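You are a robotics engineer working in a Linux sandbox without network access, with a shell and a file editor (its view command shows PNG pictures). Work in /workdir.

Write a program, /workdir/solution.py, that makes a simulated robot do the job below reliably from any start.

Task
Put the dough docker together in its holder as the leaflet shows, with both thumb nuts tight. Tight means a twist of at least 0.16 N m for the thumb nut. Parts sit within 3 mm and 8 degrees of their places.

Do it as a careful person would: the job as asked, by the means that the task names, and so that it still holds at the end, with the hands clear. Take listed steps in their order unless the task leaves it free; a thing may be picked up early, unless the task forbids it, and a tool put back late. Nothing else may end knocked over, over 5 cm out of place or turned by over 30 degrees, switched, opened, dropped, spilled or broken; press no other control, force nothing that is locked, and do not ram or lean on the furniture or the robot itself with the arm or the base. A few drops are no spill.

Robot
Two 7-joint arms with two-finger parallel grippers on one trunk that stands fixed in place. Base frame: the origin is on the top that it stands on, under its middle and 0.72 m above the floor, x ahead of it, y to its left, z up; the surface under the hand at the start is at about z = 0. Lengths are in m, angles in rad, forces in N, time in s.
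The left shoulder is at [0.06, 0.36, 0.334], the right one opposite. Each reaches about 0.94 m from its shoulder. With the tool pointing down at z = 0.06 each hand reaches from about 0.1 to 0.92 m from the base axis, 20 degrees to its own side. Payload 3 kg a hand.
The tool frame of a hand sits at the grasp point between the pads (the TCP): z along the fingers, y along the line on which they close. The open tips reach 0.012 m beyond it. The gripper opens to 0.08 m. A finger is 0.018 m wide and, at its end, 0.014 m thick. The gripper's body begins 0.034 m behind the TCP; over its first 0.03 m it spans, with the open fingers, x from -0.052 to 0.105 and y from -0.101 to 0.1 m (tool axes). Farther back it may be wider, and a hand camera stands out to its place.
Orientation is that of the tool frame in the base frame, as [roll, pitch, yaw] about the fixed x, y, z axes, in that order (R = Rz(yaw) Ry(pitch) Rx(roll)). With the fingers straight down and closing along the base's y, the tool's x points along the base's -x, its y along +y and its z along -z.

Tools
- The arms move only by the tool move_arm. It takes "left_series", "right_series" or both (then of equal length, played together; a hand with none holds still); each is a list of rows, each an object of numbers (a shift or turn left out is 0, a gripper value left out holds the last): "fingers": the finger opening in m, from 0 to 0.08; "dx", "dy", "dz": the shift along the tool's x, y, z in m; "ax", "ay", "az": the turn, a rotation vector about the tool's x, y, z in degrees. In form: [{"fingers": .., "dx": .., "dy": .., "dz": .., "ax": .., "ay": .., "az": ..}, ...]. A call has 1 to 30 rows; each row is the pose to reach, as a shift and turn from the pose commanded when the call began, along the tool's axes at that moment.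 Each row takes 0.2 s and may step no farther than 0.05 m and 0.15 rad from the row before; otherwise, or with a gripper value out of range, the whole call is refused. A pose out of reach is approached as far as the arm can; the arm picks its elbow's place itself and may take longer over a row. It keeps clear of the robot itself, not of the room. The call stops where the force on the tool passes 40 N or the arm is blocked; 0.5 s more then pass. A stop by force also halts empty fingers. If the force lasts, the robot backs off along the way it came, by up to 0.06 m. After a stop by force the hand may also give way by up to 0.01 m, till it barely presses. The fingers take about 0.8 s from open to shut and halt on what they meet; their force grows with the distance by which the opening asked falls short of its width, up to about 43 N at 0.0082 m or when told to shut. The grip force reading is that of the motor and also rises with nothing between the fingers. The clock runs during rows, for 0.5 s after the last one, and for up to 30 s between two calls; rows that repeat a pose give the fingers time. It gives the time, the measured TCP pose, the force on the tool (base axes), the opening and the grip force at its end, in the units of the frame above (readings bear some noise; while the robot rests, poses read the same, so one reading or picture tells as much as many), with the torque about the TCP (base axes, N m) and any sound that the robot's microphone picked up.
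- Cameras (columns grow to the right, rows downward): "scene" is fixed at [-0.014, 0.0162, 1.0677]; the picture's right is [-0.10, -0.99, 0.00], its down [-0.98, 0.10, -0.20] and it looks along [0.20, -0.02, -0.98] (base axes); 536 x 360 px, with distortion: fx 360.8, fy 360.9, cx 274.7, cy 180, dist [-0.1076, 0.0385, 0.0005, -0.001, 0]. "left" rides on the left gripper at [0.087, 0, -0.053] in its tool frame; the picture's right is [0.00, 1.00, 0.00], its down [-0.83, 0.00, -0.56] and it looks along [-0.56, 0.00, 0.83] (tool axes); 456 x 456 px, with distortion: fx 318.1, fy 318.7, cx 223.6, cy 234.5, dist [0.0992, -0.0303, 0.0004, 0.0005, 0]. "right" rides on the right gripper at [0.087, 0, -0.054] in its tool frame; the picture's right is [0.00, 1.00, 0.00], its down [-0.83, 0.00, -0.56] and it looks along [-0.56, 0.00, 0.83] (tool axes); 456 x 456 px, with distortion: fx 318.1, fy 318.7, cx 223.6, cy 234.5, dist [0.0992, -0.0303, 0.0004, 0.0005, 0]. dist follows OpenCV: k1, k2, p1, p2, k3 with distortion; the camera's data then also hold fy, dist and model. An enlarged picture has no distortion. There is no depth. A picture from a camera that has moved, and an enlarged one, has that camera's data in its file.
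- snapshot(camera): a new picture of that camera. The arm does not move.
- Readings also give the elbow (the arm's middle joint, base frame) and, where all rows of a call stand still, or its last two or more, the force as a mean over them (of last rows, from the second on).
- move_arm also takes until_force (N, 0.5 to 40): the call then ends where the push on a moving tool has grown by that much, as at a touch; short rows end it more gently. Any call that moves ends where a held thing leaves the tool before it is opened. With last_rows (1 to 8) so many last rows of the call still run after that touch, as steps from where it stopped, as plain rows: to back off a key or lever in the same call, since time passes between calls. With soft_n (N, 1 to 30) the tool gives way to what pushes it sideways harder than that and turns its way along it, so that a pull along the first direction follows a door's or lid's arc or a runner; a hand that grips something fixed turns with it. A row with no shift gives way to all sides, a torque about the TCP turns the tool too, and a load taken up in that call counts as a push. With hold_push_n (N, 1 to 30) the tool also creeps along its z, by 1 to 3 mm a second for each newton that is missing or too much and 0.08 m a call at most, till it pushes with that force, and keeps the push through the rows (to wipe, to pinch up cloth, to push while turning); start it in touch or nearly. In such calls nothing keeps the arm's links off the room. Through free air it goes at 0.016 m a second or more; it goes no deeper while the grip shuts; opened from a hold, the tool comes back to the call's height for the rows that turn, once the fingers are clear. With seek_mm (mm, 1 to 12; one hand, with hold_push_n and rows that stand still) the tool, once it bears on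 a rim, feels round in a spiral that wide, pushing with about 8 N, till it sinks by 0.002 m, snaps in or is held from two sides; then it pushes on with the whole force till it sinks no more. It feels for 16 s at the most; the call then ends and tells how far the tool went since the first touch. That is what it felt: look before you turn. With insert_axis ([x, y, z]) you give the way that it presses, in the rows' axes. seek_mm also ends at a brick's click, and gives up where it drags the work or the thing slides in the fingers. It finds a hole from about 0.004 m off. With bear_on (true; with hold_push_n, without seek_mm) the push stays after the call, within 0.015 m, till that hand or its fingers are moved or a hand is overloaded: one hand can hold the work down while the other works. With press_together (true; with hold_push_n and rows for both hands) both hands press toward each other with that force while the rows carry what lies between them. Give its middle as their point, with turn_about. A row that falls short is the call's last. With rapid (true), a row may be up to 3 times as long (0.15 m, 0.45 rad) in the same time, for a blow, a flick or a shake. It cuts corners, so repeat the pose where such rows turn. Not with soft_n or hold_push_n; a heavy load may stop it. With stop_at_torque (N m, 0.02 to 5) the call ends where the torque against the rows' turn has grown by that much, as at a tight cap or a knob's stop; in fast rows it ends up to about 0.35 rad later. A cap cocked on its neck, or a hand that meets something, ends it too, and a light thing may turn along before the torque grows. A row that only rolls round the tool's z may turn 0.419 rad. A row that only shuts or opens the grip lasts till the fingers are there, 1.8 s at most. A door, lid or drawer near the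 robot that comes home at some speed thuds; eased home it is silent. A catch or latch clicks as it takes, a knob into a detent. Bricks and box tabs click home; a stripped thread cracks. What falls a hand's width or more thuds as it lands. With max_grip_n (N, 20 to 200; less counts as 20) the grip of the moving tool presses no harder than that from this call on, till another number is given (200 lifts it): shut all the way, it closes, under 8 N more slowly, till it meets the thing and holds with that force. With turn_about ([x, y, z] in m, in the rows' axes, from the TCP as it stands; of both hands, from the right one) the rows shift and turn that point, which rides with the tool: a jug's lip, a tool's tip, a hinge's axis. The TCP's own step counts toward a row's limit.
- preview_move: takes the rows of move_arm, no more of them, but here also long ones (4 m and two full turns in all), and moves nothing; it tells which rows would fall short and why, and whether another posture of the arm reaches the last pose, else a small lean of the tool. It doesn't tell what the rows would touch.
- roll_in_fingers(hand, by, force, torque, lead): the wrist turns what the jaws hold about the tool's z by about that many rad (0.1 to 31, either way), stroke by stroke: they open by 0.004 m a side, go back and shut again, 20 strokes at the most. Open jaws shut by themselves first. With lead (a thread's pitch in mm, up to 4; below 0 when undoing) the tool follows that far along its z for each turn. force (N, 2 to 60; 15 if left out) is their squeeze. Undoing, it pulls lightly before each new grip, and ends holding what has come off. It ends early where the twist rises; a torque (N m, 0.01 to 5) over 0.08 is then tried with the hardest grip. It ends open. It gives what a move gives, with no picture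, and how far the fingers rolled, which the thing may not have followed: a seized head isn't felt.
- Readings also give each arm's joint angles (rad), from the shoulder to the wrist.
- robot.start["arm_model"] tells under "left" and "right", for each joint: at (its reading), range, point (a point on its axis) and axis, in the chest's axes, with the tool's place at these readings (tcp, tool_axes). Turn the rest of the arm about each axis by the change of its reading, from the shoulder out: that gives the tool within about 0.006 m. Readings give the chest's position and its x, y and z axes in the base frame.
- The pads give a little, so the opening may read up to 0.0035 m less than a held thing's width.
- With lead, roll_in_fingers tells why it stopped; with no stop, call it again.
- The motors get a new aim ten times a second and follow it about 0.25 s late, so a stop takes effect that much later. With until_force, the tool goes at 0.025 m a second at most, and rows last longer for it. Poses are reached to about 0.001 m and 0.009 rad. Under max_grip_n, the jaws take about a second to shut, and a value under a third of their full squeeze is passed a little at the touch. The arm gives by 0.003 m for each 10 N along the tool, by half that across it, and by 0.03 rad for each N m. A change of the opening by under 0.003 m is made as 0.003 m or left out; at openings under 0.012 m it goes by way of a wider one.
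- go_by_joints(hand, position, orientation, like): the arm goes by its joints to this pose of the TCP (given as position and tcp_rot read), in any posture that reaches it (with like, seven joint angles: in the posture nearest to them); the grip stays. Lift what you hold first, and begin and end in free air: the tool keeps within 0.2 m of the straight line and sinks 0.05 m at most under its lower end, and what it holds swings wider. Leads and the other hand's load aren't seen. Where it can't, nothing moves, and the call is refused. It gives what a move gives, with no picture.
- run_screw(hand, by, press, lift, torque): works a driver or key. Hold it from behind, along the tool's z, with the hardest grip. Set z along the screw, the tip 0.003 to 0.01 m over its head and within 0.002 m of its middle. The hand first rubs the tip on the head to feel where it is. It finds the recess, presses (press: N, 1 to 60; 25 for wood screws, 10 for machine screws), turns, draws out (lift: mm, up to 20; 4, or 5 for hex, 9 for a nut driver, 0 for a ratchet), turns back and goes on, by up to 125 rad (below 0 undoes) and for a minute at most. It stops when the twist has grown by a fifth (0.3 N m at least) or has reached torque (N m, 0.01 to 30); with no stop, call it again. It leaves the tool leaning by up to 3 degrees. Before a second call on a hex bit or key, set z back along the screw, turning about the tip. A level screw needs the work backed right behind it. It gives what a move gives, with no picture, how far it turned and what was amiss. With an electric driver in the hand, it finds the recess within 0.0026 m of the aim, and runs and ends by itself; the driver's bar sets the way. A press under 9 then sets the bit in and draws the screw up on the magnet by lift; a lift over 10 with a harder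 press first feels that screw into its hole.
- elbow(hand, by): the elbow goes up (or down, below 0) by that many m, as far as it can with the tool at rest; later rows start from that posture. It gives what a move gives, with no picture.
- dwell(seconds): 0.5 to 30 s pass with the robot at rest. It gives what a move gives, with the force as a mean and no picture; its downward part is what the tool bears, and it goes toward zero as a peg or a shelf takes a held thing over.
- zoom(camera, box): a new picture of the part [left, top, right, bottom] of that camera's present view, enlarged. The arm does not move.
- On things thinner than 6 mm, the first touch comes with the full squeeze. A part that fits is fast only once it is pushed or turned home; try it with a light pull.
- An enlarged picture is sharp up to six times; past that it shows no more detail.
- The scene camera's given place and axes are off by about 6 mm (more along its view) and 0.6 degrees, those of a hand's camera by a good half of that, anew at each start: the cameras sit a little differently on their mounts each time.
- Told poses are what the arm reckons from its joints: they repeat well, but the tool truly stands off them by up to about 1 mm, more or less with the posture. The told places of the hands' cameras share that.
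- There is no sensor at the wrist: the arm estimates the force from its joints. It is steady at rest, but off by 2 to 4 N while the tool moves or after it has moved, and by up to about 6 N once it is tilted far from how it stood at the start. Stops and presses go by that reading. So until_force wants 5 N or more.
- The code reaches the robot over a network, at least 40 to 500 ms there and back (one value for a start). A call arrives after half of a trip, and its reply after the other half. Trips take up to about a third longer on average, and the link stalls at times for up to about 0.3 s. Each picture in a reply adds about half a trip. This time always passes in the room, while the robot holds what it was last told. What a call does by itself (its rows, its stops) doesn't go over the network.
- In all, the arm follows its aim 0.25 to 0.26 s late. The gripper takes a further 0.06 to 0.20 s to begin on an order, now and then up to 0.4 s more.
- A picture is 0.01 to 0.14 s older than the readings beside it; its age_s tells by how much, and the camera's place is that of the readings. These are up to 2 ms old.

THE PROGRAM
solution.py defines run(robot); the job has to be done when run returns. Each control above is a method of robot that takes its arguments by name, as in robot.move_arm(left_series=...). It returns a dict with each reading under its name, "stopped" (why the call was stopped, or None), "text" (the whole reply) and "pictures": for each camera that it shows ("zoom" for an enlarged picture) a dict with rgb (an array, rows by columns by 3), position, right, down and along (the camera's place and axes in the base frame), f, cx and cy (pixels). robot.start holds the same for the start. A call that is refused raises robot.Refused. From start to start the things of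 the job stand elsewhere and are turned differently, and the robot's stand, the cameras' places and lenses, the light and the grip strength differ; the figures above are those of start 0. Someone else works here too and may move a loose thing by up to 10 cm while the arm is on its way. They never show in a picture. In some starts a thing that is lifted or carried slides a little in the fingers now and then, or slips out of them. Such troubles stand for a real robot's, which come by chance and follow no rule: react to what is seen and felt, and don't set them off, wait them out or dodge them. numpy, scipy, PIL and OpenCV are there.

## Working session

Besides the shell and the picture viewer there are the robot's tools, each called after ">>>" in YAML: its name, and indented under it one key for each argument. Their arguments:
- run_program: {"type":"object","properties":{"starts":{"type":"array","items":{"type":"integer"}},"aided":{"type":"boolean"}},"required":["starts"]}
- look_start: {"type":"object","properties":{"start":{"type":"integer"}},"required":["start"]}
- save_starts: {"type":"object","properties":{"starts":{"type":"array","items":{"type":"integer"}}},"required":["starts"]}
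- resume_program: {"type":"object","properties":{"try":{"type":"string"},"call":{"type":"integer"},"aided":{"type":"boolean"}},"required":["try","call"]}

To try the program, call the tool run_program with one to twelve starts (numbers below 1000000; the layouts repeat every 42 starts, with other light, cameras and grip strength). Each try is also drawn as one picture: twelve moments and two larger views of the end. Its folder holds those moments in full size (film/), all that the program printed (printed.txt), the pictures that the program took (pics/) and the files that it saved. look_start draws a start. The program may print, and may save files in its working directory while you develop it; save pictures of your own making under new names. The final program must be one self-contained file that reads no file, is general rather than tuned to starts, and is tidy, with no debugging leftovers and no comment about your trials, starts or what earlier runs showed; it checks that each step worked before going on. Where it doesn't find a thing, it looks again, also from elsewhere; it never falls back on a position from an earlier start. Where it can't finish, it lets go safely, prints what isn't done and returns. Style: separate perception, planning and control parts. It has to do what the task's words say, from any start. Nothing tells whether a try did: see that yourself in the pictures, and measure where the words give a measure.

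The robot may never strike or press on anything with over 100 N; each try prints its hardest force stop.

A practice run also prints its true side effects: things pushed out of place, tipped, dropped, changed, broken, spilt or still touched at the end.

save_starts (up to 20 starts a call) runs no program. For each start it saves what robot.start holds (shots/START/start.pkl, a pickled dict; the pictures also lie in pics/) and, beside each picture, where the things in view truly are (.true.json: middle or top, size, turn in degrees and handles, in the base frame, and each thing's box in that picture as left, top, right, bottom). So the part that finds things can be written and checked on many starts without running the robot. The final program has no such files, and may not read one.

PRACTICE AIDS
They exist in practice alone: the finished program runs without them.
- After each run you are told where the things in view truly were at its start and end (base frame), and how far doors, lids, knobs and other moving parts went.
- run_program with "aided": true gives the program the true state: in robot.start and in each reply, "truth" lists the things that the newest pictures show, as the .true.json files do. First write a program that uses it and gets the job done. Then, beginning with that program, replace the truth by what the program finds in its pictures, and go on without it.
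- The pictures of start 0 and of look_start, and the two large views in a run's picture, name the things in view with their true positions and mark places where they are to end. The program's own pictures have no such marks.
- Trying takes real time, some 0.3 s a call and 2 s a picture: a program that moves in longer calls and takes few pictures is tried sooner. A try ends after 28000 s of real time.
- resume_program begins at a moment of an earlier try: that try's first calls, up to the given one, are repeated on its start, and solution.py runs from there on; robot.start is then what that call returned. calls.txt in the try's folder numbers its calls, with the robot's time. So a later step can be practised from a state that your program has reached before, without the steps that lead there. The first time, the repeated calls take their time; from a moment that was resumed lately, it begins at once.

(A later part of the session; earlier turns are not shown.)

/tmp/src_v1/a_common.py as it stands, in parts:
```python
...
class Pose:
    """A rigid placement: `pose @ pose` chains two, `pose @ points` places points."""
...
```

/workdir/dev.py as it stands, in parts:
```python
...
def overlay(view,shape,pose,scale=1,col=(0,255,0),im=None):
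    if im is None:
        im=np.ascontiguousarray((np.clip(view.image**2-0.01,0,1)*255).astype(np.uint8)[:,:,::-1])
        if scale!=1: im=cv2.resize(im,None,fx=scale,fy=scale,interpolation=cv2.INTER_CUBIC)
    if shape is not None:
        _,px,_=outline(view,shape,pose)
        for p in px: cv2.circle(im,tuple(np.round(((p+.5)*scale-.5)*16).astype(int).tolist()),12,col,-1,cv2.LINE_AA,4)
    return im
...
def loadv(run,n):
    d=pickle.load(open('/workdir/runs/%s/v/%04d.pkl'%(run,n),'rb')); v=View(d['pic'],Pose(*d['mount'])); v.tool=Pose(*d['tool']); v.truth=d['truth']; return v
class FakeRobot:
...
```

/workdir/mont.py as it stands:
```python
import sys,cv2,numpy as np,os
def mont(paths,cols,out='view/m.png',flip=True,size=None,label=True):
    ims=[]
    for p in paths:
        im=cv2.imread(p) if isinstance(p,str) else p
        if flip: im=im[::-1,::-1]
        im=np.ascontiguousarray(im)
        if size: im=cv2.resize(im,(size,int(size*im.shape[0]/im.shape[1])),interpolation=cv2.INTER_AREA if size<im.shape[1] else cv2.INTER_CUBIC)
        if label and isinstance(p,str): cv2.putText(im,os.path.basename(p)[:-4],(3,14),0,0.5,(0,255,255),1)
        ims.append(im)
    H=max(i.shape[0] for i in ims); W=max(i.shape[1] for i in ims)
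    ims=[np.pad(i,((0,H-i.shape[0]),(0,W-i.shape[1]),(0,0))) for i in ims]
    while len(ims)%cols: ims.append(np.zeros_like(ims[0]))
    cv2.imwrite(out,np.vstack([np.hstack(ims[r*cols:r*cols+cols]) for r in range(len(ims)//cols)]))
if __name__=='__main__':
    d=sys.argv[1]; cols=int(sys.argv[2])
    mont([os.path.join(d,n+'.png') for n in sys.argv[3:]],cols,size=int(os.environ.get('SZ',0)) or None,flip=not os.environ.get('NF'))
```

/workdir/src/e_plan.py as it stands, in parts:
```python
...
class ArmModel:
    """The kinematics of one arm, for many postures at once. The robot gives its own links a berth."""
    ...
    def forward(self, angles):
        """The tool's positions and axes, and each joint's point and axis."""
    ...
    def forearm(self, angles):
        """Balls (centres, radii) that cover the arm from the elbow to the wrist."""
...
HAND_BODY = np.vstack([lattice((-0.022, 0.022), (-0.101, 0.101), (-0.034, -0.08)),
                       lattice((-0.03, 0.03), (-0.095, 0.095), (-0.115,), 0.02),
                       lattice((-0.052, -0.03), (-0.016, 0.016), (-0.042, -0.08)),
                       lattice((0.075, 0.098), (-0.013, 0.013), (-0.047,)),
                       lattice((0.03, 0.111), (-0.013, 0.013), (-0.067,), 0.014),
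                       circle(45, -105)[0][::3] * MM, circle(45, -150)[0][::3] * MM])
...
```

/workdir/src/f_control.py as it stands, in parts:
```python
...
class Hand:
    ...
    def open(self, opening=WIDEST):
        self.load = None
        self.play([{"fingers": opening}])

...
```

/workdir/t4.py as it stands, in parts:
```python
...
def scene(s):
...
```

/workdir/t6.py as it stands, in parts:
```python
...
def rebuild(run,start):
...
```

```bash
cd /workdir && tail -c +29001 src/g_job.py; echo ------; cat devtail.py; echo ------; cat hook_exp.py; echo -----; cat build.py; cat ed.py; cat lg.py; cat t6.py
```

```text
------


# ---------------- development logging (not part of the final program) ----------------
import pickle as _pk, time as _tm, os as _os, traceback as _tb
_LOG = open("dev.log", "w"); _N = [0]; _T = [0.0]; _TRUTH = [None]
def dlog(*a):
    _LOG.write("%6.1f " % _T[0] + " ".join(str(x) for x in a) + "\n"); _LOG.flush()
def _p(pose): return "%s y%.1f l%.1f" % (np.round(pose.t * 1e3, 1).tolist(), pose.yaw / DEG, pose.lean / DEG)
def _tp(pose): return "%s h%.1f t%.1f" % (np.round(pose.t * 1e3, 1).tolist(), heading(pose) / DEG, tilt_of(pose) / DEG)
class _Spy:
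    def __init__(s, robot): s._r = robot; s.start = robot.start; s.Refused = robot.Refused; s.calls = 0
    def __getattr__(s, name):
        f = getattr(s._r, name)
        def call(**kw):
            s.calls += 1
            try: r = f(**kw)
            except s.Refused as e:
                dlog("#%d" % s.calls, name, "REFUSED", str(e)[:200]); raise
            _T[0] = r.get("time_s", _T[0]); _TRUTH[0] = r.get("truth", _TRUTH[0])
            if name != "zoom":
                h = kw.get("hand") or ("left" if "left_series" in kw else "right")
                P = Pose(r[h + "_position"], Rotation.from_euler("xyz", r[h + "_tcp_rot"]).as_matrix())
                extra = [l for l in r["text"].split("\n") if l and not l.startswith(("left", "right", "chest", "time"))]
                dlog("#%d" % s.calls, name[:4], h[0], _tp(P), "w%.1f" % (1e3 * r[h + "_grip_width"]), "F", r[h + "_wrist_force"], "Mz", r[h + "_moment"][2],
                     "q", np.round(r[h + "_joint angles"], 2).tolist(), {k: v for k, v in kw.items() if k in ("until_force", "stop_at_torque")} or "", r.get("stopped") or "", " ".join(extra)[:160])
            return r
        return call
_zoom0 = Hand.zoom
def _zoom(self, box):
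    reply = self.robot.zoom(camera=self.side, box=[int(e) for e in box]); pic = reply["pictures"]["zoom"]
    v = View(pic, self.mount); v.n = self.robot.calls
    _os.makedirs("v", exist_ok=True)
    _pk.dump(dict(pic=dict(pic), mount=(self.mount.t, self.mount.R), tool=(self.pose.t, self.pose.R), truth=reply.get("truth")), open("v/%04d.pkl" % v.n, "wb"))
    return v
Hand.zoom = _zoom
_locate0 = locate
def locate(view, shape, guesses, radius, spread, tries=3):
    fit = _locate0(view, shape, guesses, radius, spread, tries)
    name = [k for k, v in SHAPES.items() if v is shape] or [type(shape).__name__]
    g = guesses[len(guesses) // 2]
    dlog("#%d" % view.n, "fit", name[0], "%.2f" % fit.score, _p(fit.pose), "d", np.round((fit.pose.t - g.t) * 1e3, 1).tolist())
    if fit.score > getattr(view, "best", -2):
        view.best = fit.score
        im = np.ascontiguousarray((np.clip(view.image ** 2 - 0.01, 0, 1) * 255).astype(np.uint8)[:, :, ::-1])
        for p in outline(view, shape, fit.pose)[1]:
            cv2.circle(im, tuple(np.round(np.clip(p, -999, 999) * 16).astype(int).tolist()), 12, (0, 255, 0), -1, cv2.LINE_AA, 4)
        cv2.imwrite("v/%04d.jpg" % view.n, im)
    return fit
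def _trace(cls, name, show=lambda *a: ""):
    f = getattr(cls, name)
    def g(self, *a, **k):
        dlog(">>", name, [x for x in a if isinstance(x, (str, int, float))])
        r = f(self, *a, **k)
        dlog("<<", name, show(self, r, *a))
        return r
    setattr(cls, name, g)
def _dump(s):
    _pk.dump(dict(frame=(s.frame.t, s.frame.R), columns=s.columns.data, parts=[(p.kind, p.pose.t, p.pose.R, p.score) for p in s.parts]), open("bench.pkl", "wb")); return ""
_trace(Bench, "survey", lambda s, r: _dump(s) + "\n" + "\n".join("   %s %.2f %s" % (p.kind, p.score, _p(p.pose)) for p in s.parts))
_trace(Bench, "calibrate_camera", lambda s, r, h: "%s %s %s frame %s" % (h.side, np.round(h.mount.t * 1e3, 2), np.round(turn_vector(h.mount.R) / DEG, 2), _p(s.frame)))
_trace(Bench, "search")
_trace(Fetcher, "best_grasp", lambda s, r, p: "%s %s -> %s" % (p.kind, _p(p.pose), r and "%s %s cost %.2f" % (r.side, _tp(r.pose), r.cost)))
_trace(Fetcher, "push_out"); _trace(Fetcher, "put_down"); _trace(Bench, "recover_frame")
_trace(Assembler, "lower", lambda s, r, h, *a: "%s trim %s" % (r, np.round(s.trim[h.side] * 1e3, 1))); _trace(Assembler, "stagger"); _trace(Assembler, "put_on"); _trace(Assembler, "tighten")
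_trace(Assembler, "measure_held", lambda s, r, *a: "%s %s" % (np.round(s.held.t * 1e3, 1), np.round(s.held.R[:, 2], 3)))
_twist0 = Hand.let_go_twist
def _twist(self, o):
    t = _twist0(self, o); dlog("twist %.2f" % t); return t
Hand.let_go_twist = _twist
_note0 = Bench.note
def _note(self, seen):
    old = list(self.parts); r = _note0(self, seen)
    if r and old: dlog("news", [(p.kind, round(p.score, 2), _p(p.pose)) for p in self.parts if p not in old], "gone", [(p.kind, _p(p.pose)) for p in old if p not in self.parts])
    return r
Bench.note = _note
_run0 = run
def run(robot):
    try: _run0(_Spy(robot))
    except Exception:
        dlog(_tb.format_exc()); print(_tb.format_exc()[-900:])
------

_DROP = [5868, 4975, 6149]
def _tr(names=None):
    return [(t["name"].split()[-1], np.round(np.array(t["centre"]) * 1e3, 1).tolist(), round(t["yaw"], 1)) for t in (_TRUTH[0] or []) if "centre" in t and t["name"].split()[-1] in names]
_regrip0 = Assembler.regrip_nut
def _regrip(self, hand, *a):
    dlog("T open", [(c[2], y) for n, c, y in _tr(("wheel",))], _tr(("plate",)))
    r = _regrip0(self, hand, *a); hand.look_wide()
    dlog("T grip", [(c[2], y) for n, c, y in _tr(("wheel",))], _tr(("plate",)))
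    return r
Assembler.regrip_nut = _regrip
_tw1 = Hand.let_go_twist
def _tw(self, o):
    dlog("T roll", [(c[2], y) for n, c, y in _tr(("wheel",))], _tr(("plate",))); return _tw1(self, o)
Hand.let_go_twist = _tw
_run1 = run
def _drops(robot):
    b = Bench(robot); b.survey(); F = Fetcher(b); rng = np.random.default_rng(1); F.searched = set(SHAPES)
    for k in ["spacer", "nut", "collar", "wheel", "spacer", "nut", "plate"] * 7:
        F.searched = set(SHAPES)
        if _T[0] > 1100: break
        if not any(p.kind == k for p in b.parts): continue
        try: hand, held = F.fetch(k); hand.rise(rng.uniform(0.1, 0.28))
        except Slipped as e: dlog("REAL", e); hand = b.hands[b.active]
        except GaveUp as e: dlog("GAVEUP", e); continue
        at = hand.pose.t.copy(); hand.open(); hand.rise(TRAVEL_HEIGHT); robot.dwell(seconds=1.5); b.glance(hand)
        seen = [t for t in _TRUTH[0] if t["name"].endswith(k)]
        robot.snapshot(camera="scene"); seen += [t for t in _TRUTH[0] if t["name"].endswith(k)]
        dlog("DROP", robot.calls, k, np.round(at * 1e3).tolist(), "|", repr([(t["centre"], t.get("tilt")) for t in seen]))
def run(robot):
    if round(robot.start["left_position"][0] * 1e4) not in _DROP: return _run1(robot)
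    try: _drops(_Spy(robot))
    except Exception: dlog(_tb.format_exc())
-----
import glob,sys
s=''.join(open(f).read() for f in sorted(glob.glob('/workdir/src/*.py')))
if 'final' not in sys.argv:
    s+=open('/workdir/devtail.py').read()
    for a in sys.argv[1:]: s+=open(a).read()
open('/workdir/solution.py','w').write(s); compile(s,'solution.py','exec'); print(len(s.split('\n')),'lines')
def sub(p,a,b,n=1):
    p='/workdir/'+p if '/' in p or p.startswith('dev') else __import__('glob').glob('/workdir/src/%s*.py'%p)[0]
    s=open(p).read(); assert s.count(a)>=1,('missing',a[:60]); assert n==0 or s.count(a)==n,('count',s.count(a),a[:60]); open(p,'w').write(s.replace(a,b))
def between(p,a,b,new):
    p=__import__('glob').glob('/workdir/src/%s*.py'%p)[0]
    s=open(p).read(); i=s.index(a); j=s.index(b,i+1) if b else len(s); open(p,'w').write(s[:i]+new+s[j:])
import sys,re
# usage: lg.py run from_call to_call [q]
d=sys.argv[1]; a=int(sys.argv[2]) if len(sys.argv)>2 else 0; b=int(sys.argv[3]) if len(sys.argv)>3 else 10**9
n=0
for l in open('runs/%s/dev.log'%d):
    m=re.search(r'#(\d+)',l)
    if m: n=int(m.group(1))
    if a<=n<=b and '>> best_grasp' not in l and '>> measure_held' not in l:
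        if 'q' not in sys.argv: l=re.sub(r' q \[[^\]]*\]','',l)
        l=l.replace("{'until_force': ","uf").replace(', ',',').replace('  ',' ')
        print(l.rstrip()[:210])
from dev import *
import re
def rebuild(run,start):
    log=open('runs/%s/dev.log'%run).read()
    b=Bench(FakeRobot(start))
    for side,t,r,f,y in re.findall(r'calibrate_camera (\w+) \[(.*?)\] \[(.*?)\] frame \[(.*?)\] y(\S+)',log):
        b.hands[side].mount=Pose(np.array(t.split(),float)*MM,turn(np.array(r.split(),float)*DEG))
        b.frame=upright(np.array(f.split(','),float)*MM,float(y)*DEG)
    if os.path.exists('runs/%s/bench.pkl'%run):
        d=pickle.load(open('runs/%s/bench.pkl'%run,'rb')); b.columns=cKDTree(d['columns']); b.parts=[Part(k,Pose(t,R),s) for k,t,R,s in d['parts']]; return b
    ns=sorted(int(f[-8:-4]) for f in glob.glob('runs/%s/v/*.pkl'%run))[:18]
    views=[loadv(run,n) for n in ns]
    for i,v in enumerate(views): v.camera=v.told@b.hands[STATIONS[i//3][0]].mount
    raised=np.vstack([raised_points(views[i:i+3]) for i in range(0,18,3)])
    known = robot_blocks(b.models.values()) + holder_blocks(b.frame, 0.0)
    b.note(parts_in_all(views))
    b.columns = cKDTree(columns_under(raised, known + [block_of(part) for part in b.parts if part.score > 0.8]))
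    pickle.dump(dict(frame=(b.frame.t, b.frame.R), columns=b.columns.data, parts=[(p.kind, p.pose.t, p.pose.R, p.score) for p in b.parts]), open('runs/%s/bench.pkl'%run, "wb"))
    return b
def topmap(b,extra=None):
    im=np.full((900,1400,3),255,np.uint8)
    P=lambda p:(int(700-p[1]*1000),int(800-p[0]*1000))
    C=b.columns.data; C=C[C[:,2]>0]
    for c in C[np.argsort(C[:,2])]:
        col=cv2.applyColorMap(np.uint8([[min(255,c[2]*900)]]),cv2.COLORMAP_JET)[0,0].tolist(); cv2.circle(im,P(c),3,col,-1)
    for p in b.parts: cv2.circle(im,P(p.pose.t),int(block_of(p).radius*1000),(0,0,0),1); cv2.putText(im,p.kind[:2],P(p.pose.t),0,.4,(0,0,0))
    for q in ((-0.044,-.039),(-0.044,.039),(.206,.039),(.206,-.039),(0,0),(.052,0)): cv2.circle(im,P(b.frame@np.array([*q,0])),3,(0,0,0),-1)
    return im
if __name__=='__main__':
    b=rebuild('015_start17',17)
    cv2.imwrite('view/m.png',topmap(b))
    part=min(b.parts,key=lambda p:np.linalg.norm(p.pose.t[:2]-(0.478,-0.038)))
    room=b.rooms(part)['right']
    for tilt in (0,14,30,-10,-25):
        poses=[grasp_pose(part,y,tilt*DEG) for y in grasp_yaws(part)]
        print(tilt,[np.round(room.around([backed_off(p,p.t[2]+r) for p in poses],HAND_BODY)*1e3).astype(int).tolist() for r in (0,0.15)])
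```

```bash
cd /workdir && ls runs | tail -15; n=$(grep -n ">> tighten" runs/019_start7/dev.log | head -1 | cut -d: -f1); tail -n +$n runs/019_start7/dev.log | sed -e 's/ q \[[^]]*\]//' | grep -v "fit nut" | cut -c1-200 | sed -n 48,125p
```

```text
017_start0
018_start0
018_start1
018_start2
018_start3
019_start1
019_start16
019_start20
019_start21
019_start34
019_start4
019_start5
019_start6
019_start7
019_start8
 861.0 T open [(32.0, -89.0), (89.0, 136.0), (70.0, 148.0), (108.0, 30.0), (51.0, -15.0), (126.0, -45.0)] [('plate', [305.0, -31.0, 148.0], -89.0)]
 864.4 #483 move l [330.6, -31.8, 172.9] h41.5 t-0.3 w35.7 F [0.0, -0.7, 0.3] Mz 0.01   hardest press of base, trunk or arm so far: 603 N stops so far: 1
 865.9 #485 move l [330.6, -31.4, 172.7] h41.1 t0.1 w35.7 F [0.0, -0.2, 0.4] Mz 0.01   hardest press of base, trunk or arm so far: 603 N stops so far: 1
 867.4 #486 move l [330.6, -31.5, 172.7] h41.1 t0.1 w25.2 F [-0.1, 0.1, 0.4] Mz 0.02   hardest press of base, trunk or arm so far: 603 N stops so far: 1
 867.4 T grip [(32.0, -89.0), (89.0, 136.0), (70.0, 148.0), (108.0, 30.0), (51.0, -15.0), (126.0, -45.0)] [('plate', [305.0, -31.0, 148.0], -89.0)]
 871.2 #488 move l [331.7, -31.8, 171.5] h114.4 t0.1 w25.2 F [1.2, -0.7, 1.5] Mz -0.07   hardest press of base, trunk or arm so far: 603 N stops so far: 1
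 871.2 T roll [(32.0, -89.0), (89.0, 135.0), (70.0, 148.0), (108.0, 30.0), (51.0, -15.0), (126.0, -45.0)] [('plate', [305.0, -30.0, 148.0], -89.0)]
 872.4 #489 move l [330.5, -31.3, 170.5] h114.4 t0.1 w36.0 F [-0.2, -0.6, -0.3] Mz 0.04   hardest press of base, trunk or arm so far: 603 N stops so far: 1
 872.4 twist -0.11
 872.4 T open [(32.0, -89.0), (89.0, 135.0), (70.0, 148.0), (108.0, 30.0), (51.0, -15.0), (126.0, -45.0)] [('plate', [305.0, -30.0, 148.0], -89.0)]
 875.8 #490 move l [330.8, -30.9, 170.9] h41.8 t0.0 w36.0 F [-0.2, 0.1, 0.2] Mz -0.05   hardest press of base, trunk or arm so far: 603 N stops so far: 1
 877.4 #492 move l [331.7, -32.0, 172.0] h41.4 t0.1 w36.0 F [-1.7, 0.9, 0.0] Mz 0.01   hardest press of base, trunk or arm so far: 603 N stops so far: 1
 878.6 #493 move l [331.4, -31.8, 171.7] h41.4 t-0.2 w24.8 F [-1.6, 1.3, -0.6] Mz 0.08   hardest press of base, trunk or arm so far: 603 N stops so far: 1
 878.6 T grip [(33.0, -89.0), (89.0, 136.0), (70.0, 148.0), (108.0, 30.0), (51.0, -15.0), (127.0, -45.0)] [('plate', [305.0, -31.0, 148.0], -89.0)]
 882.4 #495 move l [331.3, -31.6, 170.9] h114.0 t0.0 w24.8 F [0.1, 1.1, -0.8] Mz -0.11   hardest press of base, trunk or arm so far: 603 N stops so far: 1
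 882.4 T roll [(33.0, -89.0), (89.0, 136.0), (70.0, 148.0), (108.0, 30.0), (51.0, -15.0), (126.0, -45.0)] [('plate', [305.0, -31.0, 148.0], -89.0)]
 883.7 #496 move l [331.3, -31.6, 170.8] h114.1 t0.0 w35.7 F [-0.1, 0.8, -0.7] Mz -0.08   hardest press of base, trunk or arm so far: 603 N stops so far: 1
 883.7 twist -0.03
 883.7 T open [(32.0, -89.0), (89.0, 136.0), (70.0, 148.0), (108.0, 30.0), (51.0, -15.0), (126.0, -45.0)] [('plate', [305.0, -30.0, 148.0], -89.0)]
 887.2 #497 move l [331.1, -31.6, 170.9] h41.4 t0.0 w35.7 F [-1.1, 0.3, -1.9] Mz 0.23   hardest press of base, trunk or arm so far: 603 N stops so far: 1
 888.7 #499 move l [331.2, -31.6, 170.8] h41.0 t0.1 w35.7 F [-0.9, -0.3, -2.3] Mz 0.26   hardest press of base, trunk or arm so far: 603 N stops so far: 1
 889.9 #500 move l [331.2, -31.5, 170.7] h41.0 t0.1 w25.2 F [-1.1, 0.0, -2.3] Mz 0.25   hardest press of base, trunk or arm so far: 603 N stops so far: 1
 889.9 T grip [(32.0, -89.0), (89.0, 136.0), (70.0, 148.0), (108.0, 30.0), (51.0, -15.0), (126.0, -45.0)] [('plate', [305.0, -31.0, 148.0], -89.0)]
 893.7 #502 move l [331.1, -31.2, 170.1] h113.9 t0.3 w24.8 F [0.4, 0.1, 0.1] Mz -0.03   hardest press of base, trunk or arm so far: 603 N stops so far: 1
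 893.7 T roll [(33.0, -89.0), (89.0, 136.0), (70.0, 148.0), (108.0, 30.0), (51.0, -15.0), (127.0, -45.0)] [('plate', [305.0, -31.0, 148.0], -90.0)]
 894.9 #503 move l [331.0, -31.2, 170.0] h114.1 t0.3 w35.7 F [-0.5, -0.5, 0.4] Mz -0.03   hardest press of base, trunk or arm so far: 603 N stops so far: 1
 894.9 twist 0.00
 894.9 T open [(32.0, -89.0), (89.0, 136.0), (70.0, 148.0), (108.0, 30.0), (51.0, -15.0), (126.0, -45.0)] [('plate', [305.0, -30.0, 148.0], -90.0)]
 898.3 #504 move l [331.0, -30.7, 170.0] h41.0 t-0.1 w35.7 F [0.4, -0.6, -0.9] Mz -0.22   hardest press of base, trunk or arm so far: 603 N stops so far: 1
 899.8 #506 move l [330.8, -31.3, 169.8] h40.8 t0.1 w35.7 F [0.8, -0.6, -0.9] Mz -0.13   hardest press of base, trunk or arm so far: 603 N stops so far: 1
 901.0 #507 move l [331.0, -31.2, 169.9] h40.8 t0.1 w25.2 F [1.5, -0.4, -1.0] Mz -0.14   hardest press of base, trunk or arm so far: 603 N stops so far: 1
 901.0 T grip [(32.0, -89.0), (89.0, 136.0), (70.0, 148.0), (108.0, 30.0), (51.0, -15.0), (126.0, -45.0)] [('plate', [305.0, -30.0, 148.0], -90.0)]
 905.0 #509 move l [331.8, -31.1, 169.0] h114.2 t0.2 w24.8 F [1.9, 1.6, 1.4] Mz -0.02   hardest press of base, trunk or arm so far: 603 N stops so far: 1
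 905.0 T roll [(33.0, -88.0), (89.0, 138.0), (70.0, 150.0), (108.0, 32.0), (51.0, -13.0), (127.0, -44.0)] [('plate', [305.0, -31.0, 148.0], -89.0)]
 906.2 #510 move l [331.2, -31.0, 169.1] h114.1 t0.1 w35.7 F [1.0, 1.6, 0.8] Mz -0.07   hardest press of base, trunk or arm so far: 603 N stops so far: 1
 906.2 twist 0.05
 906.2 T open [(32.0, -88.0), (89.0, 137.0), (70.0, 150.0), (108.0, 32.0), (51.0, -13.0), (126.0, -44.0)] [('plate', [305.0, -30.0, 148.0], -90.0)]
 909.7 #511 move l [331.4, -31.0, 168.8] h41.0 t0.3 w35.7 F [-0.4, -0.5, -0.3] Mz -0.06   hardest press of base, trunk or arm so far: 603 N stops so far: 1
 911.1 #513 move l [331.4, -31.0, 169.9] h40.8 t-0.1 w35.7 F [-0.2, -0.5, -0.6] Mz -0.12   hardest press of base, trunk or arm so far: 603 N stops so far: 1
 912.5 #514 move l [331.4, -30.9, 169.7] h40.8 t-0.1 w25.2 F [-0.2, -0.4, -0.6] Mz -0.12   hardest press of base, trunk or arm so far: 603 N stops so far: 1
 912.5 T grip [(32.0, -88.0), (89.0, 137.0), (70.0, 150.0), (108.0, 32.0), (51.0, -13.0), (126.0, -44.0)] [('plate', [305.0, -30.0, 148.0], -90.0)]
 916.4 #516 move l [332.1, -30.6, 169.3] h114.1 t0.4 w25.2 F [1.8, -0.6, -2.1] Mz -0.02   hardest press of base, trunk or arm so far: 603 N stops so far: 1
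 916.4 T roll [(33.0, -88.0), (89.0, 138.0), (70.0, 150.0), (108.0, 32.0), (51.0, -12.0), (127.0, -44.0)] [('plate', [306.0, -31.0, 148.0], -90.0)]
 917.6 #517 move l [331.7, -30.7, 169.1] h114.0 t0.1 w36.0 F [1.2, -0.8, -2.6] Mz -0.05   hardest press of base, trunk or arm so far: 603 N stops so far: 1
 917.6 twist 0.03
 917.6 T open [(32.0, -87.0), (89.0, 138.0), (70.0, 150.0), (108.0, 32.0), (51.0, -12.0), (126.0, -43.0)] [('plate', [306.0, -29.0, 148.0], -90.0)]
 921.1 #518 move l [331.7, -30.3, 168.9] h40.8 t0.0 w36.0 F [-1.1, 0.3, 0.5] Mz -0.08   hardest press of base, trunk or arm so far: 603 N stops so far: 1
 922.6 #520 move l [332.2, -30.5, 170.6] h40.2 t-0.1 w36.0 F [0.3, -0.3, 0.1] Mz -0.13   hardest press of base, trunk or arm so far: 603 N stops so far: 1
 923.8 #521 move l [331.7, -30.4, 171.1] h40.2 t-0.1 w25.2 F [-0.8, 0.4, 0.3] Mz -0.16   hardest press of base, trunk or arm so far: 603 N stops so far: 1
 923.8 T grip [(33.0, -87.0), (89.0, 138.0), (70.0, 150.0), (108.0, 32.0), (51.0, -12.0), (126.0, -43.0)] [('plate', [306.0, -29.0, 148.0], -90.0)]
 927.6 #523 move l [332.5, -30.3, 169.9] h114.1 t-0.1 w25.2 F [0.5, 0.9, -0.3] Mz 0.02   hardest press of base, trunk or arm so far: 603 N stops so far: 1
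 927.6 T roll [(32.0, -87.0), (89.0, 140.0), (70.0, 153.0), (108.0, 35.0), (51.0, -10.0), (126.0, -44.0)] [('plate', [306.0, -29.0, 148.0], -90.0)]
 928.8 #524 move l [332.4, -30.4, 169.8] h114.1 t-0.1 w36.0 F [-0.3, 0.5, -0.3] Mz -0.05   hardest press of base, trunk or arm so far: 603 N stops so far: 1
 928.8 twist 0.07
 928.8 T open [(32.0, -87.0), (89.0, 140.0), (70.0, 153.0), (108.0, 35.0), (51.0, -10.0), (126.0, -44.0)] [('plate', [306.0, -29.0, 148.0], -90.0)]
 932.2 #525 move l [332.5, -30.4, 169.7] h41.2 t-0.1 w36.0 F [-1.5, -0.6, -0.6] Mz -0.07   hardest press of base, trunk or arm so far: 603 N stops so far: 1
 933.8 #527 move l [332.3, -30.1, 170.6] h40.7 t-0.1 w36.0 F [-1.1, -0.2, -0.7] Mz -0.04   hardest press of base, trunk or arm so far: 603 N stops so far: 1
 935.3 #528 move l [331.4, -29.8, 170.4] h40.7 t0.2 w24.8 F [0.1, 0.1, 0.3] Mz -0.02   hardest press of base, trunk or arm so far: 603 N stops so far: 1
 935.3 T grip [(32.0, -87.0), (89.0, 140.0), (70.0, 153.0), (108.0, 35.0), (51.0, -10.0), (126.0, -44.0)] [('plate', [306.0, -29.0, 148.0], -90.0)]
 939.2 #530 move l [332.0, -30.3, 169.3] h114.8 t0.1 w25.2 F [0.6, 2.4, -0.8] Mz -0.04   hardest press of base, trunk or arm so far: 603 N stops so far: 1
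 939.2 T roll [(33.0, -86.0), (89.0, 142.0), (70.0, 154.0), (108.0, 35.0), (51.0, -9.0), (127.0, -43.0)] [('plate', [306.0, -30.0, 148.0], -90.0)]
 940.4 #531 move l [332.0, -30.3, 169.3] h114.8 t0.1 w36.0 F [0.9, 2.2, -0.6] Mz -0.03   hardest press of base, trunk or arm so far: 603 N stops so far: 1
 940.4 twist -0.01
 940.4 T open [(32.0, -86.0), (89.0, 142.0), (70.0, 154.0), (108.0, 35.0), (51.0, -8.0), (126.0, -43.0)] [('plate', [306.0, -29.0, 148.0], -90.0)]
 943.9 #532 move l [332.0, -30.0, 169.1] h41.0 t0.0 w36.0 F [-0.2, 0.3, -2.4] Mz 0.09   hardest press of base, trunk or arm so far: 603 N stops so far: 1
 945.4 #534 move l [331.8, -29.7, 170.5] h40.5 t-0.0 w36.0 F [-0.2, 0.6, -2.2] Mz 0.06   hardest press of base, trunk or arm so far: 603 N stops so far: 1
 946.8 #535 move l [331.8, -30.9, 170.4] h40.5 t-0.0 w24.8 F [-0.8, 0.7, -1.9] Mz 0.04   hardest press of base, trunk or arm so far: 603 N stops so far: 1
 946.8 T grip [(32.0, -86.0), (89.0, 142.0), (70.0, 154.0), (108.0, 35.0), (51.0, -9.0), (126.0, -43.0)] [('plate', [306.0, -30.0, 148.0], -90.0)]
 950.6 #537 move l [331.5, -29.8, 169.7] h114.1 t0.1 w25.2 F [0.0, 0.3, 0.1] Mz 0.02   hardest press of base, trunk or arm so far: 603 N stops so far: 1
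 950.6 T roll [(33.0, -85.0), (89.0, 144.0), (70.0, 155.0), (108.0, 38.0), (51.0, -7.0), (127.0, -42.0)] [('plate', [306.0, -31.0, 148.0], -90.0)]
 951.8 #538 move l [331.4, -29.8, 169.6] h114.2 t0.1 w36.0 F [-1.1, -0.2, 0.2] Mz 0.01   hardest press of base, trunk or arm so far: 603 N stops so far: 1
 951.8 twist 0.01
 951.8 T open [(32.0, -85.0), (89.0, 144.0), (70.0, 156.0), (108.0, 38.0), (51.0, -7.0), (126.0, -42.0)] [('plate', [306.0, -29.0, 148.0], -90.0)]
 955.3 #539 move l [331.4, -30.5, 169.3] h40.6 t0.1 w36.0 F [0.3, 0.6, -1.3] Mz -0.18   hardest press of base, trunk or arm so far: 603 N stops so far: 1
 956.8 #541 move l [332.5, -29.6, 170.5] h40.3 t0.0 w36.0 F [-0.3, 0.0, -0.4] Mz -0.19   hardest press of base, trunk or arm so far: 603 N stops so far: 1
 958.2 #542 move l [332.4, -29.6, 170.4] h40.3 t0.0 w24.8 F [-0.3, 0.1, -0.5] Mz -0.2   hardest press of base, trunk or arm so far: 603 N stops so far: 1
 958.2 T grip [(32.0, -85.0), (89.0, 144.0), (70.0, 156.0), (108.0, 38.0), (51.0, -7.0), (126.0, -42.0)] [('plate', [306.0, -29.0, 148.0], -90.0)]
 962.0 #544 move l [332.4, -29.6, 169.4] h114.6 t-0.0 w25.2 F [0.7, -0.4, 0.0] Mz -0.07   hardest press of base, trunk or arm so far: 603 N stops so far: 1
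```

```bash
cd /workdir && ls runs/019_start7 runs/019_start7/film | head -40; grep -n "hardest press" runs/019_start7/dev.log | head -1; n=$(grep -n "hardest press" runs/019_start7/dev.log | head -1 | cut -d: -f1); sed -n $((n-32)),$((n+6))p runs/019_start7/dev.log | cut -c1-230; grep -l "hardest press" runs/*/dev.log
```

```text
runs/019_start7:
bench.pkl
calls.txt
dev.log
film
film.png
pics
printed.txt
solution.py
v

runs/019_start7/film:
00_0s.png
01_35s.png
02_84s.png
03_152s.png
04_223s.png
05_352s.png
06_491s.png
07_751s.png
08_877s.png
09_1025s.png
10_1265s.png
11_1414s.png
568: 682.7 #378 go_b l [533.9, 95.1, 284.9] h20.1 t43.9 w22.4 F [1.0, 1.5, -2.0] Mz 0.24 q [0.17, 0.4, 0.2, 1.68, 0.4, 1.68, 0.64]  stopped (left hand): the arm was blocked (hand on something outside); the commanded pose is now the measured one the left wrist leant on something, up to 613 N hardest press of base, trunk or arm so far: 603 N stops so far: 1 stopped (left hand): the arm was blocked (hand 
 648.0 #360 move l [280.2, -31.6, 190.9] h0.5 t0.1 w56.1 F [0.5, -0.3, -1.3] Mz -0.01 q [0.97, -0.06, 0.09, 2.55, 0.01, 0.66, 1.06]   
 648.0 >> measure_held []
 648.0 #361 fit wheel 0.77 [280.0, -31.7, 187.0] y15.4 l0.1 d [-0.4, 0.2, -0.9]
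 648.0 << measure_held [ 0.2 -0.2  3.9] [ 0.002  0.007 -1.   ]
 649.5 #362 move l [280.6, -30.7, 181.4] h0.6 t0.2 w56.1 F [0.2, -0.5, 0.0] Mz -0.13 q [0.96, -0.04, 0.09, 2.56, 0.0, 0.63, 1.06]   
 649.5 >> lower []
 651.3 #363 move l [279.7, -31.3, 160.3] h0.6 t0.2 w56.1 F [1.6, -0.1, -0.7] Mz 0.12 q [0.96, 0.02, 0.1, 2.56, -0.0, 0.57, 1.07] {'until_force': 8}  
 652.3 #364 move l [279.6, -31.0, 160.5] h0.6 t0.2 w56.1 F [1.4, 0.4, -0.9] Mz 0.12 q [0.96, 0.01, 0.1, 2.56, -0.0, 0.57, 1.07]   
 654.1 #365 move l [279.5, -30.0, 137.3] h0.6 t0.2 w56.1 F [0.4, 2.0, -0.3] Mz 0.07 q [0.96, 0.07, 0.1, 2.57, -0.02, 0.5, 1.08] {'until_force': 8}  
 654.1 << lower True trim [-0.4  0.3  0. ]
 655.3 #366 move l [279.5, -29.9, 137.4] h0.6 t0.2 w69.4 F [0.4, 2.0, 0.0] Mz 0.09 q [0.96, 0.07, 0.1, 2.57, -0.01, 0.5, 1.08]   
 656.9 #367 move l [279.0, -30.6, 213.3] h0.6 t0.1 w79.9 F [0.2, 0.0, -0.7] Mz -0.04 q [0.95, -0.11, 0.11, 2.54, 0.02, 0.72, 1.06]   
 656.9 #368 fit wheel 0.60 [279.4, -30.4, 131.6] y15.5 l0.3 d [-0.4, 0.8, 0.9]
 656.9 #368 fit wheel 0.59 [279.1, -30.4, 132.1] y15.5 l0.3 d [-0.8, 0.8, -0.0]
 656.9 #368 fit wheel 0.60 [279.8, -30.4, 131.0] y15.5 l0.5 d [-0.1, 0.8, 1.8]
 656.9 << put_on 
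 656.9 >> stagger []
 656.9 #369 fit wheel 0.60 [279.5, -30.4, 131.6] y15.5 l0.3 d [-0.4, 0.9, 0.9]
 656.9 #369 fit wheel 0.59 [279.1, -30.4, 132.1] y15.5 l0.2 d [-0.7, 0.9, -0.0]
 656.9 #369 fit wheel 0.61 [279.8, -30.4, 131.0] y15.5 l0.6 d [-0.0, 0.9, 1.9]
 656.9 << stagger 
 656.9 >> put_on ['collar', 0, 0.0]
 656.9 >> best_grasp []
 656.9 << best_grasp collar [515.4, 14.5, 9.0] y0.0 l0.0 -> left [518.2, 19.3, 16.4] h60.0 t44.0 cost 1.32
 661.3 #370 move l [278.6, -30.6, 280.3] h0.6 t0.1 w79.9 F [0.2, 0.4, -1.1] Mz 0.13 q [0.94, -0.23, 0.11, 2.47, 0.03, 0.91, 1.04]   
 664.0 #371 go_b l [544.0, 64.5, 280.5] h59.8 t44.1 w79.9 F [-1.1, 0.6, -1.2] Mz 0.07 q [-0.0, 0.22, 0.36, 2.01, 0.74, 1.2, 1.02]   
 670.2 #373 move l [531.9, 44.9, 45.9] h60.0 t44.2 w37.1 F [0.6, 0.8, -0.9] Mz -0.01 q [0.08, 0.68, 0.35, 2.01, 0.8, 0.8, 0.76]   
 670.2 #374 fit collar 0.86 [514.8, 16.1, 9.7] y0.1 l0.1 d [0.6, 1.0, 0.7]
 673.5 #375 move l [518.2, 20.6, 16.0] h59.9 t43.5 w37.1 F [1.0, -0.2, -1.2] Mz -0.19 q [0.12, 0.75, 0.37, 1.99, 0.83, 0.72, 0.74] {'until_force': 8}  
 675.1 #376 move l [518.4, 20.8, 16.2] h59.9 t43.5 w22.4 F [1.2, 0.0, -1.1] Mz -0.19 q [0.12, 0.74, 0.37, 1.99, 0.83, 0.72, 0.74]   
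 675.1 >> put_down []
 679.8 #377 move l [544.1, 66.0, 280.2] h60.1 t43.7 w22.4 F [0.4, 1.9, -2.3] Mz -0.12 q [0.01, 0.21, 0.34, 2.02, 0.74, 1.19, 1.02]   
 682.7 #378 go_b l [533.9, 95.1, 284.9] h20.1 t43.9 w22.4 F [1.0, 1.5, -2.0] Mz 0.24 q [0.17, 0.4, 0.2, 1.68, 0.4, 1.68, 0.64]  stopped (left hand): the arm was blocked (hand on something outside); the commanded pose is now the me
 684.9 #379 go_b l [321.6, 139.6, 280.6] h-0.1 t43.6 w22.4 F [1.8, 1.8, -0.5] Mz 0.26 q [0.45, -0.13, 0.04, 2.37, 0.34, 1.6, 0.38]   hardest press of base, trunk or arm so far: 603 N stops so far: 1
 690.0 #380 move l [294.5, 139.2, 39.2] h-0.0 t43.5 w22.4 F [0.8, 3.2, -1.8] Mz 0.06 q [0.47, 0.38, 0.1, 2.5, 0.43, 0.98, 0.2]   hardest press of base, trunk or arm so far: 603 N stops so far: 1
 692.8 #381 move l [270.3, 139.7, 16.1] h-0.1 t43.4 w22.4 F [1.6, 0.9, -0.5] Mz 0.01 q [0.48, 0.42, 0.12, 2.54, 0.46, 0.89, 0.19] {'until_force': 6} stopped in row 8 (left hand): the force on the tool changed by as much as was ask
 693.9 #382 move l [271.1, 139.5, 16.0] h-0.1 t43.4 w36.7 F [1.7, 0.5, -0.5] Mz -0.03 q [0.48, 0.43, 0.12, 2.54, 0.46, 0.89, 0.19]   hardest press of base, trunk or arm so far: 603 N stops so far: 1
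 696.3 #383 move l [323.0, 140.3, 279.5] h0.0 t43.4 w36.7 F [2.0, 1.6, -1.2] Mz 0.1 q [0.42, -0.13, 0.07, 2.37, 0.34, 1.6, 0.38]   hardest press of base, trunk or arm so far: 603 N stops so far: 1
 696.3 << put_down 
runs/019_start1/dev.log
runs/019_start7/dev.log
```

View /workdir/start0/pics/000_scene.png

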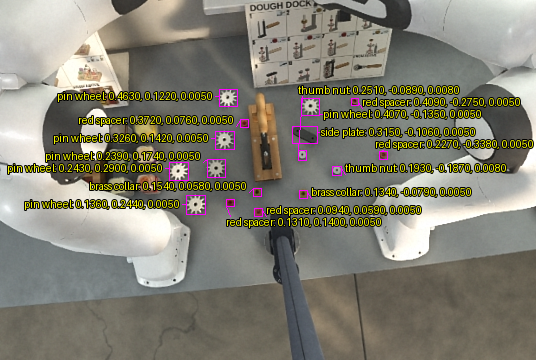

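View /workdir/runs/019_start7/film/07_751s.png

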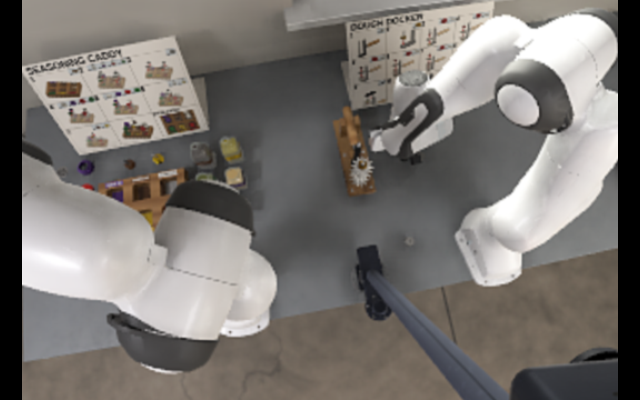

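```bash
cd /workdir && grep -n "hardest press" runs/019_start1/dev.log | head -1 | cut -c1-600; grep -n "stopped" runs/019_start16/dev.log | head -3 | cut -c1-500; head -5 runs/019_start16/dev.log | cut -c1-300; cat dev.py; python3 - <<'E'
import pickle,glob,json,numpy as np
for s in range(42):
    try: st=pickle.load(open('/workdir/shots/%d/start.pkl'%s,'rb'))
    except Exception as e: print(s,e); continue
    tr=json.load(open(glob.glob('/workdir/shots/%d/pics/*scene.true.json'%s)[0]))
    tr=tr if isinstance(tr,list) else tr.get('things',tr)
    h=[t for t in tr if 'holder' in t['name'] or 'frame' in t['name']]
    print(s,np.round(st['left_position'],2),np.round(st['right_position'],2),[(t['name'],t.get('centre',t.get('top'))) for t in h], 'maxx %.3f'%max(t['centre'][0] for t in tr if 'centre' in t))
E
```

```text
541: 620.0 #363 go_b l [523.4, 207.6, 292.0] h-2.7 t44.4 w55.8 F [1.7, -0.2, 1.0] Mz 0.38 q [0.2, 0.35, 0.05, 1.7, 0.14, 1.86, 0.2]  stopped (left hand): the arm was blocked (hand on something outside); the commanded pose is now the measured one the left wrist leant on something, up to 45 N hardest press of base, trunk or arm so far: 39 N stops so far: 2, the hardest at 40 N stopped (left hand): the arm
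2:   1.6 #1 go_b l [648.7, 143.7, 397.9] h2.0 t-1.6 w80.1 F [-4.1, 0.6, 3.2] Mz -0.29 q [0.27, 0.19, 0.09, 1.66, -0.01, 1.26, 0.39]  stopped (left hand): the force on the tool passed its limit at 40 N (the readings are from after the stop); the commanded pose is now the measured one stops so far: 1, the hardest at 40 N stopped (left hand): the force on the tool passed its limit at 40 N (the readings are from after the stop); the commanded p
   0.0 >> survey []
   1.6 #1 go_b l [648.7, 143.7, 397.9] h2.0 t-1.6 w80.1 F [-4.1, 0.6, 3.2] Mz -0.29 q [0.27, 0.19, 0.09, 1.66, -0.01, 1.26, 0.39]  stopped (left hand): the force on the tool passed its limit at 40 N (the readings are from after the stop); the commanded pose is now the measured one stops so far: 1, t
import glob,pickle,numpy as np,cv2,sys,os
for _f in sorted(glob.glob('/workdir/src/*.py')): exec(compile(open(_f).read(),_f,'exec'))
from mont import mont
def overlay(view,shape,pose,scale=1,col=(0,255,0),im=None):
    if im is None:
        im=np.ascontiguousarray((np.clip(view.image**2-0.01,0,1)*255).astype(np.uint8)[:,:,::-1])
        if scale!=1: im=cv2.resize(im,None,fx=scale,fy=scale,interpolation=cv2.INTER_CUBIC)
    if shape is not None:
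        _,px,_=outline(view,shape,pose)
        for p in px: cv2.circle(im,tuple(np.round(((p+.5)*scale-.5)*16).astype(int).tolist()),12,col,-1,cv2.LINE_AA,4)
    return im
def undist(p):
    if 'dist' not in p: return p
    K=np.array([[p['f'],0,p['cx']],[0,p['fy'],p['cy']],[0,0,1]]); K2=np.array([[330.9,0,224.0],[0,330.9,234.2],[0,0,1]])
    q=dict(p); q['rgb']=cv2.undistort(p['rgb'],K,np.array(p['dist']),None,K2); q.update(f=330.9,cx=224.0,cy=234.2); return q
def loadv(run,n):
    d=pickle.load(open('/workdir/runs/%s/v/%04d.pkl'%(run,n),'rb')); v=View(d['pic'],Pose(*d['mount'])); v.tool=Pose(*d['tool']); v.truth=d['truth']; return v
class FakeRobot:
    class Refused(Exception): pass
    def __init__(s,start): s.start=pickle.load(open('/workdir/shots/%d/start.pkl'%start,'rb'))
0 [0.63 0.21 0.35] [ 0.56 -0.18  0.31] [] maxx 0.463
1 [0.59 0.31 0.34] [ 0.53 -0.08  0.38] [] maxx 0.580
2 [0.58 0.18 0.41] [ 0.49 -0.24  0.4 ] [] maxx 0.526
3 [0.53 0.24 0.37] [ 0.47 -0.24  0.38] [] maxx 0.605
4 [0.59 0.23 0.39] [ 0.52 -0.23  0.37] [('docker frame', [0.374, -0.03, 0.086])] maxx 0.612
5 [0.5  0.31 0.37] [ 0.61 -0.12  0.38] [] maxx 0.569
6 [0.52 0.23 0.36] [ 0.52 -0.17  0.32] [] maxx 0.551
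7 [0.53 0.24 0.33] [ 0.49 -0.16  0.37] [] maxx 0.572
8 [0.61 0.31 0.34] [ 0.61 -0.3   0.41] [] maxx 0.560
9 [0.56 0.15 0.34] [ 0.55 -0.29  0.31] [] maxx 0.496
10 [0.59 0.28 0.4 ] [ 0.49 -0.19  0.41] [] maxx 0.620
11 [0.53 0.09 0.32] [ 0.51 -0.26  0.33] [] maxx 0.653
12 [0.6  0.26 0.33] [ 0.58 -0.14  0.36] [] maxx 0.560
13 [0.56 0.25 0.37] [ 0.55 -0.27  0.41] [] maxx 0.549
14 [0.61 0.25 0.31] [ 0.62 -0.24  0.38] [] maxx 0.549
15 [ 0.48 -0.07  0.41] [ 0.31 -0.42  0.35] [('docker frame', [0.374, -0.13, 0.086])] maxx 0.599
16 [ 0.62 -0.    0.37] [ 0.4  -0.43  0.41] [] maxx 0.578
17 [0.52 0.24 0.3 ] [ 0.57 -0.23  0.35] [] maxx 0.529
18 [0.42 0.37 0.34] [ 0.59 -0.1   0.36] [] maxx 0.524
19 [0.5  0.3  0.31] [ 0.58 -0.18  0.38] [] maxx 0.465
20 [0.6  0.13 0.33] [ 0.45 -0.34  0.32] [] maxx 0.495
21 [0.62 0.27 0.35] [ 0.61 -0.31  0.35] [] maxx 0.526
22 [0.57 0.14 0.38] [ 0.56 -0.37  0.4 ] [] maxx 0.556
23 [0.62 0.15 0.34] [ 0.54 -0.21  0.4 ] [] maxx 0.592
24 [0.64 0.12 0.34] [ 0.5  -0.36  0.33] [('docker frame', [0.374, -0.03, 0.086])] maxx 0.593
25 [0.55 0.2  0.3 ] [ 0.47 -0.28  0.4 ] [] maxx 0.607
26 [0.6  0.23 0.33] [ 0.59 -0.21  0.39] [] maxx 0.575
27 [0.48 0.05 0.39] [ 0.42 -0.3   0.37] [('docker frame', [0.374, -0.03, 0.086])] maxx 0.526
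28 [0.55 0.03 0.39] [ 0.58 -0.39  0.39] [] maxx 0.546
29 [0.5  0.2  0.37] [ 0.49 -0.18  0.4 ] [] maxx 0.521
30 [0.62 0.18 0.37] [ 0.5  -0.27  0.38] [] maxx 0.618
31 [0.47 0.22 0.39] [ 0.48 -0.24  0.38] [] maxx 0.498
32 [0.59 0.16 0.31] [ 0.41 -0.31  0.36] [] maxx 0.647
33 [0.51 0.08 0.35] [ 0.43 -0.34  0.38] [] maxx 0.552
34 [0.49 0.15 0.34] [ 0.54 -0.39  0.4 ] [] maxx 0.472
35 [0.64 0.18 0.38] [ 0.56 -0.42  0.4 ] [] maxx 0.488
36 [0.53 0.16 0.32] [ 0.48 -0.23  0.39] [('docker frame', [0.374, -0.03, 0.086])] maxx 0.615
37 [0.51 0.12 0.31] [ 0.49 -0.36  0.34] [] maxx 0.621
38 [0.48 0.06 0.41] [ 0.53 -0.34  0.34] [] maxx 0.609
39 [0.58 0.14 0.31] [ 0.44 -0.31  0.39] [] maxx 0.580
40 [0.5  0.22 0.31] [ 0.6  -0.23  0.34] [] maxx 0.627
41 [0.49 0.36 0.34] [ 0.52 -0.06  0.39] [] maxx 0.540
```

```bash
cd /workdir && cat > t12.py <<'E'
from t6 import *
for run,s,q in (('019_start7',7,[0.17, 0.4, 0.2, 1.68, 0.4, 1.68, 0.64]),('019_start1',1,[0.2, 0.35, 0.05, 1.7, 0.14, 1.86, 0.2]),('019_start16',16,[0.27, 0.19, 0.09, 1.66, -0.01, 1.26, 0.39])):
    m=ArmModel(FakeRobot(s).start,'left'); c,r=m.forearm(np.array([q])); t,R,_,_=m.forward(np.array([q]))
    i=np.argsort(-(c[0][:,0]+r))[:2]
    body=Pose(t[0],R[0])@HAND_BODY
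    print(s,t.round(3),[(c[0][k].round(3),r[k]) for k in i],body[body[:,0].argmax()].round(3))
    try: print(rebuild(run,s).frame.t)
    except Exception as e: print(e)
ims=[]
for run in ('019_start7','019_start6'):
    ns=sorted(int(f[-8:-4]) for f in glob.glob('runs/%s/v/*.pkl'%run))[:18]
    for k in (0,9,12):
        ims.append(overlay(loadv(run,ns[k]),None,None))
cv2.imwrite('view/m.png',np.vstack([np.hstack(ims[:3]),np.hstack(ims[3:])]))
E
python3 t12.py; grep -h "frame" runs/019_start16/printed.txt | head -3; cat runs/019_start16/printed.txt | head; grep calibrate_camera runs/019_start16/dev.log | tail -1
```

```text
7 [[0.531 0.092 0.284]] [(array([0.667, 0.139, 0.432]), np.float64(0.056)), (array([0.634, 0.155, 0.457]), np.float64(0.056))] [0.663 0.118 0.363]
[ 0.2802 -0.0302  0.1642]
1 [[0.523 0.21  0.292]] [(array([0.669, 0.205, 0.438]), np.float64(0.056)), (array([0.639, 0.215, 0.469]), np.float64(0.056))] [0.66  0.207 0.366]
[0.28   0.071  0.1645]
16 [[0.648 0.143 0.398]] [(array([0.642, 0.147, 0.605]), np.float64(0.056)), (array([0.601, 0.162, 0.604]), np.float64(0.056))] [0.699 0.129 0.442]
list index out of range
Not done, because the left arm cannot get out of the way. Still to do: collar, wheel, spacer, wheel, spacer, wheel, spacer, wheel, spacer, wheel, spacer, wheel, collar, plate, nut, nut.
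```

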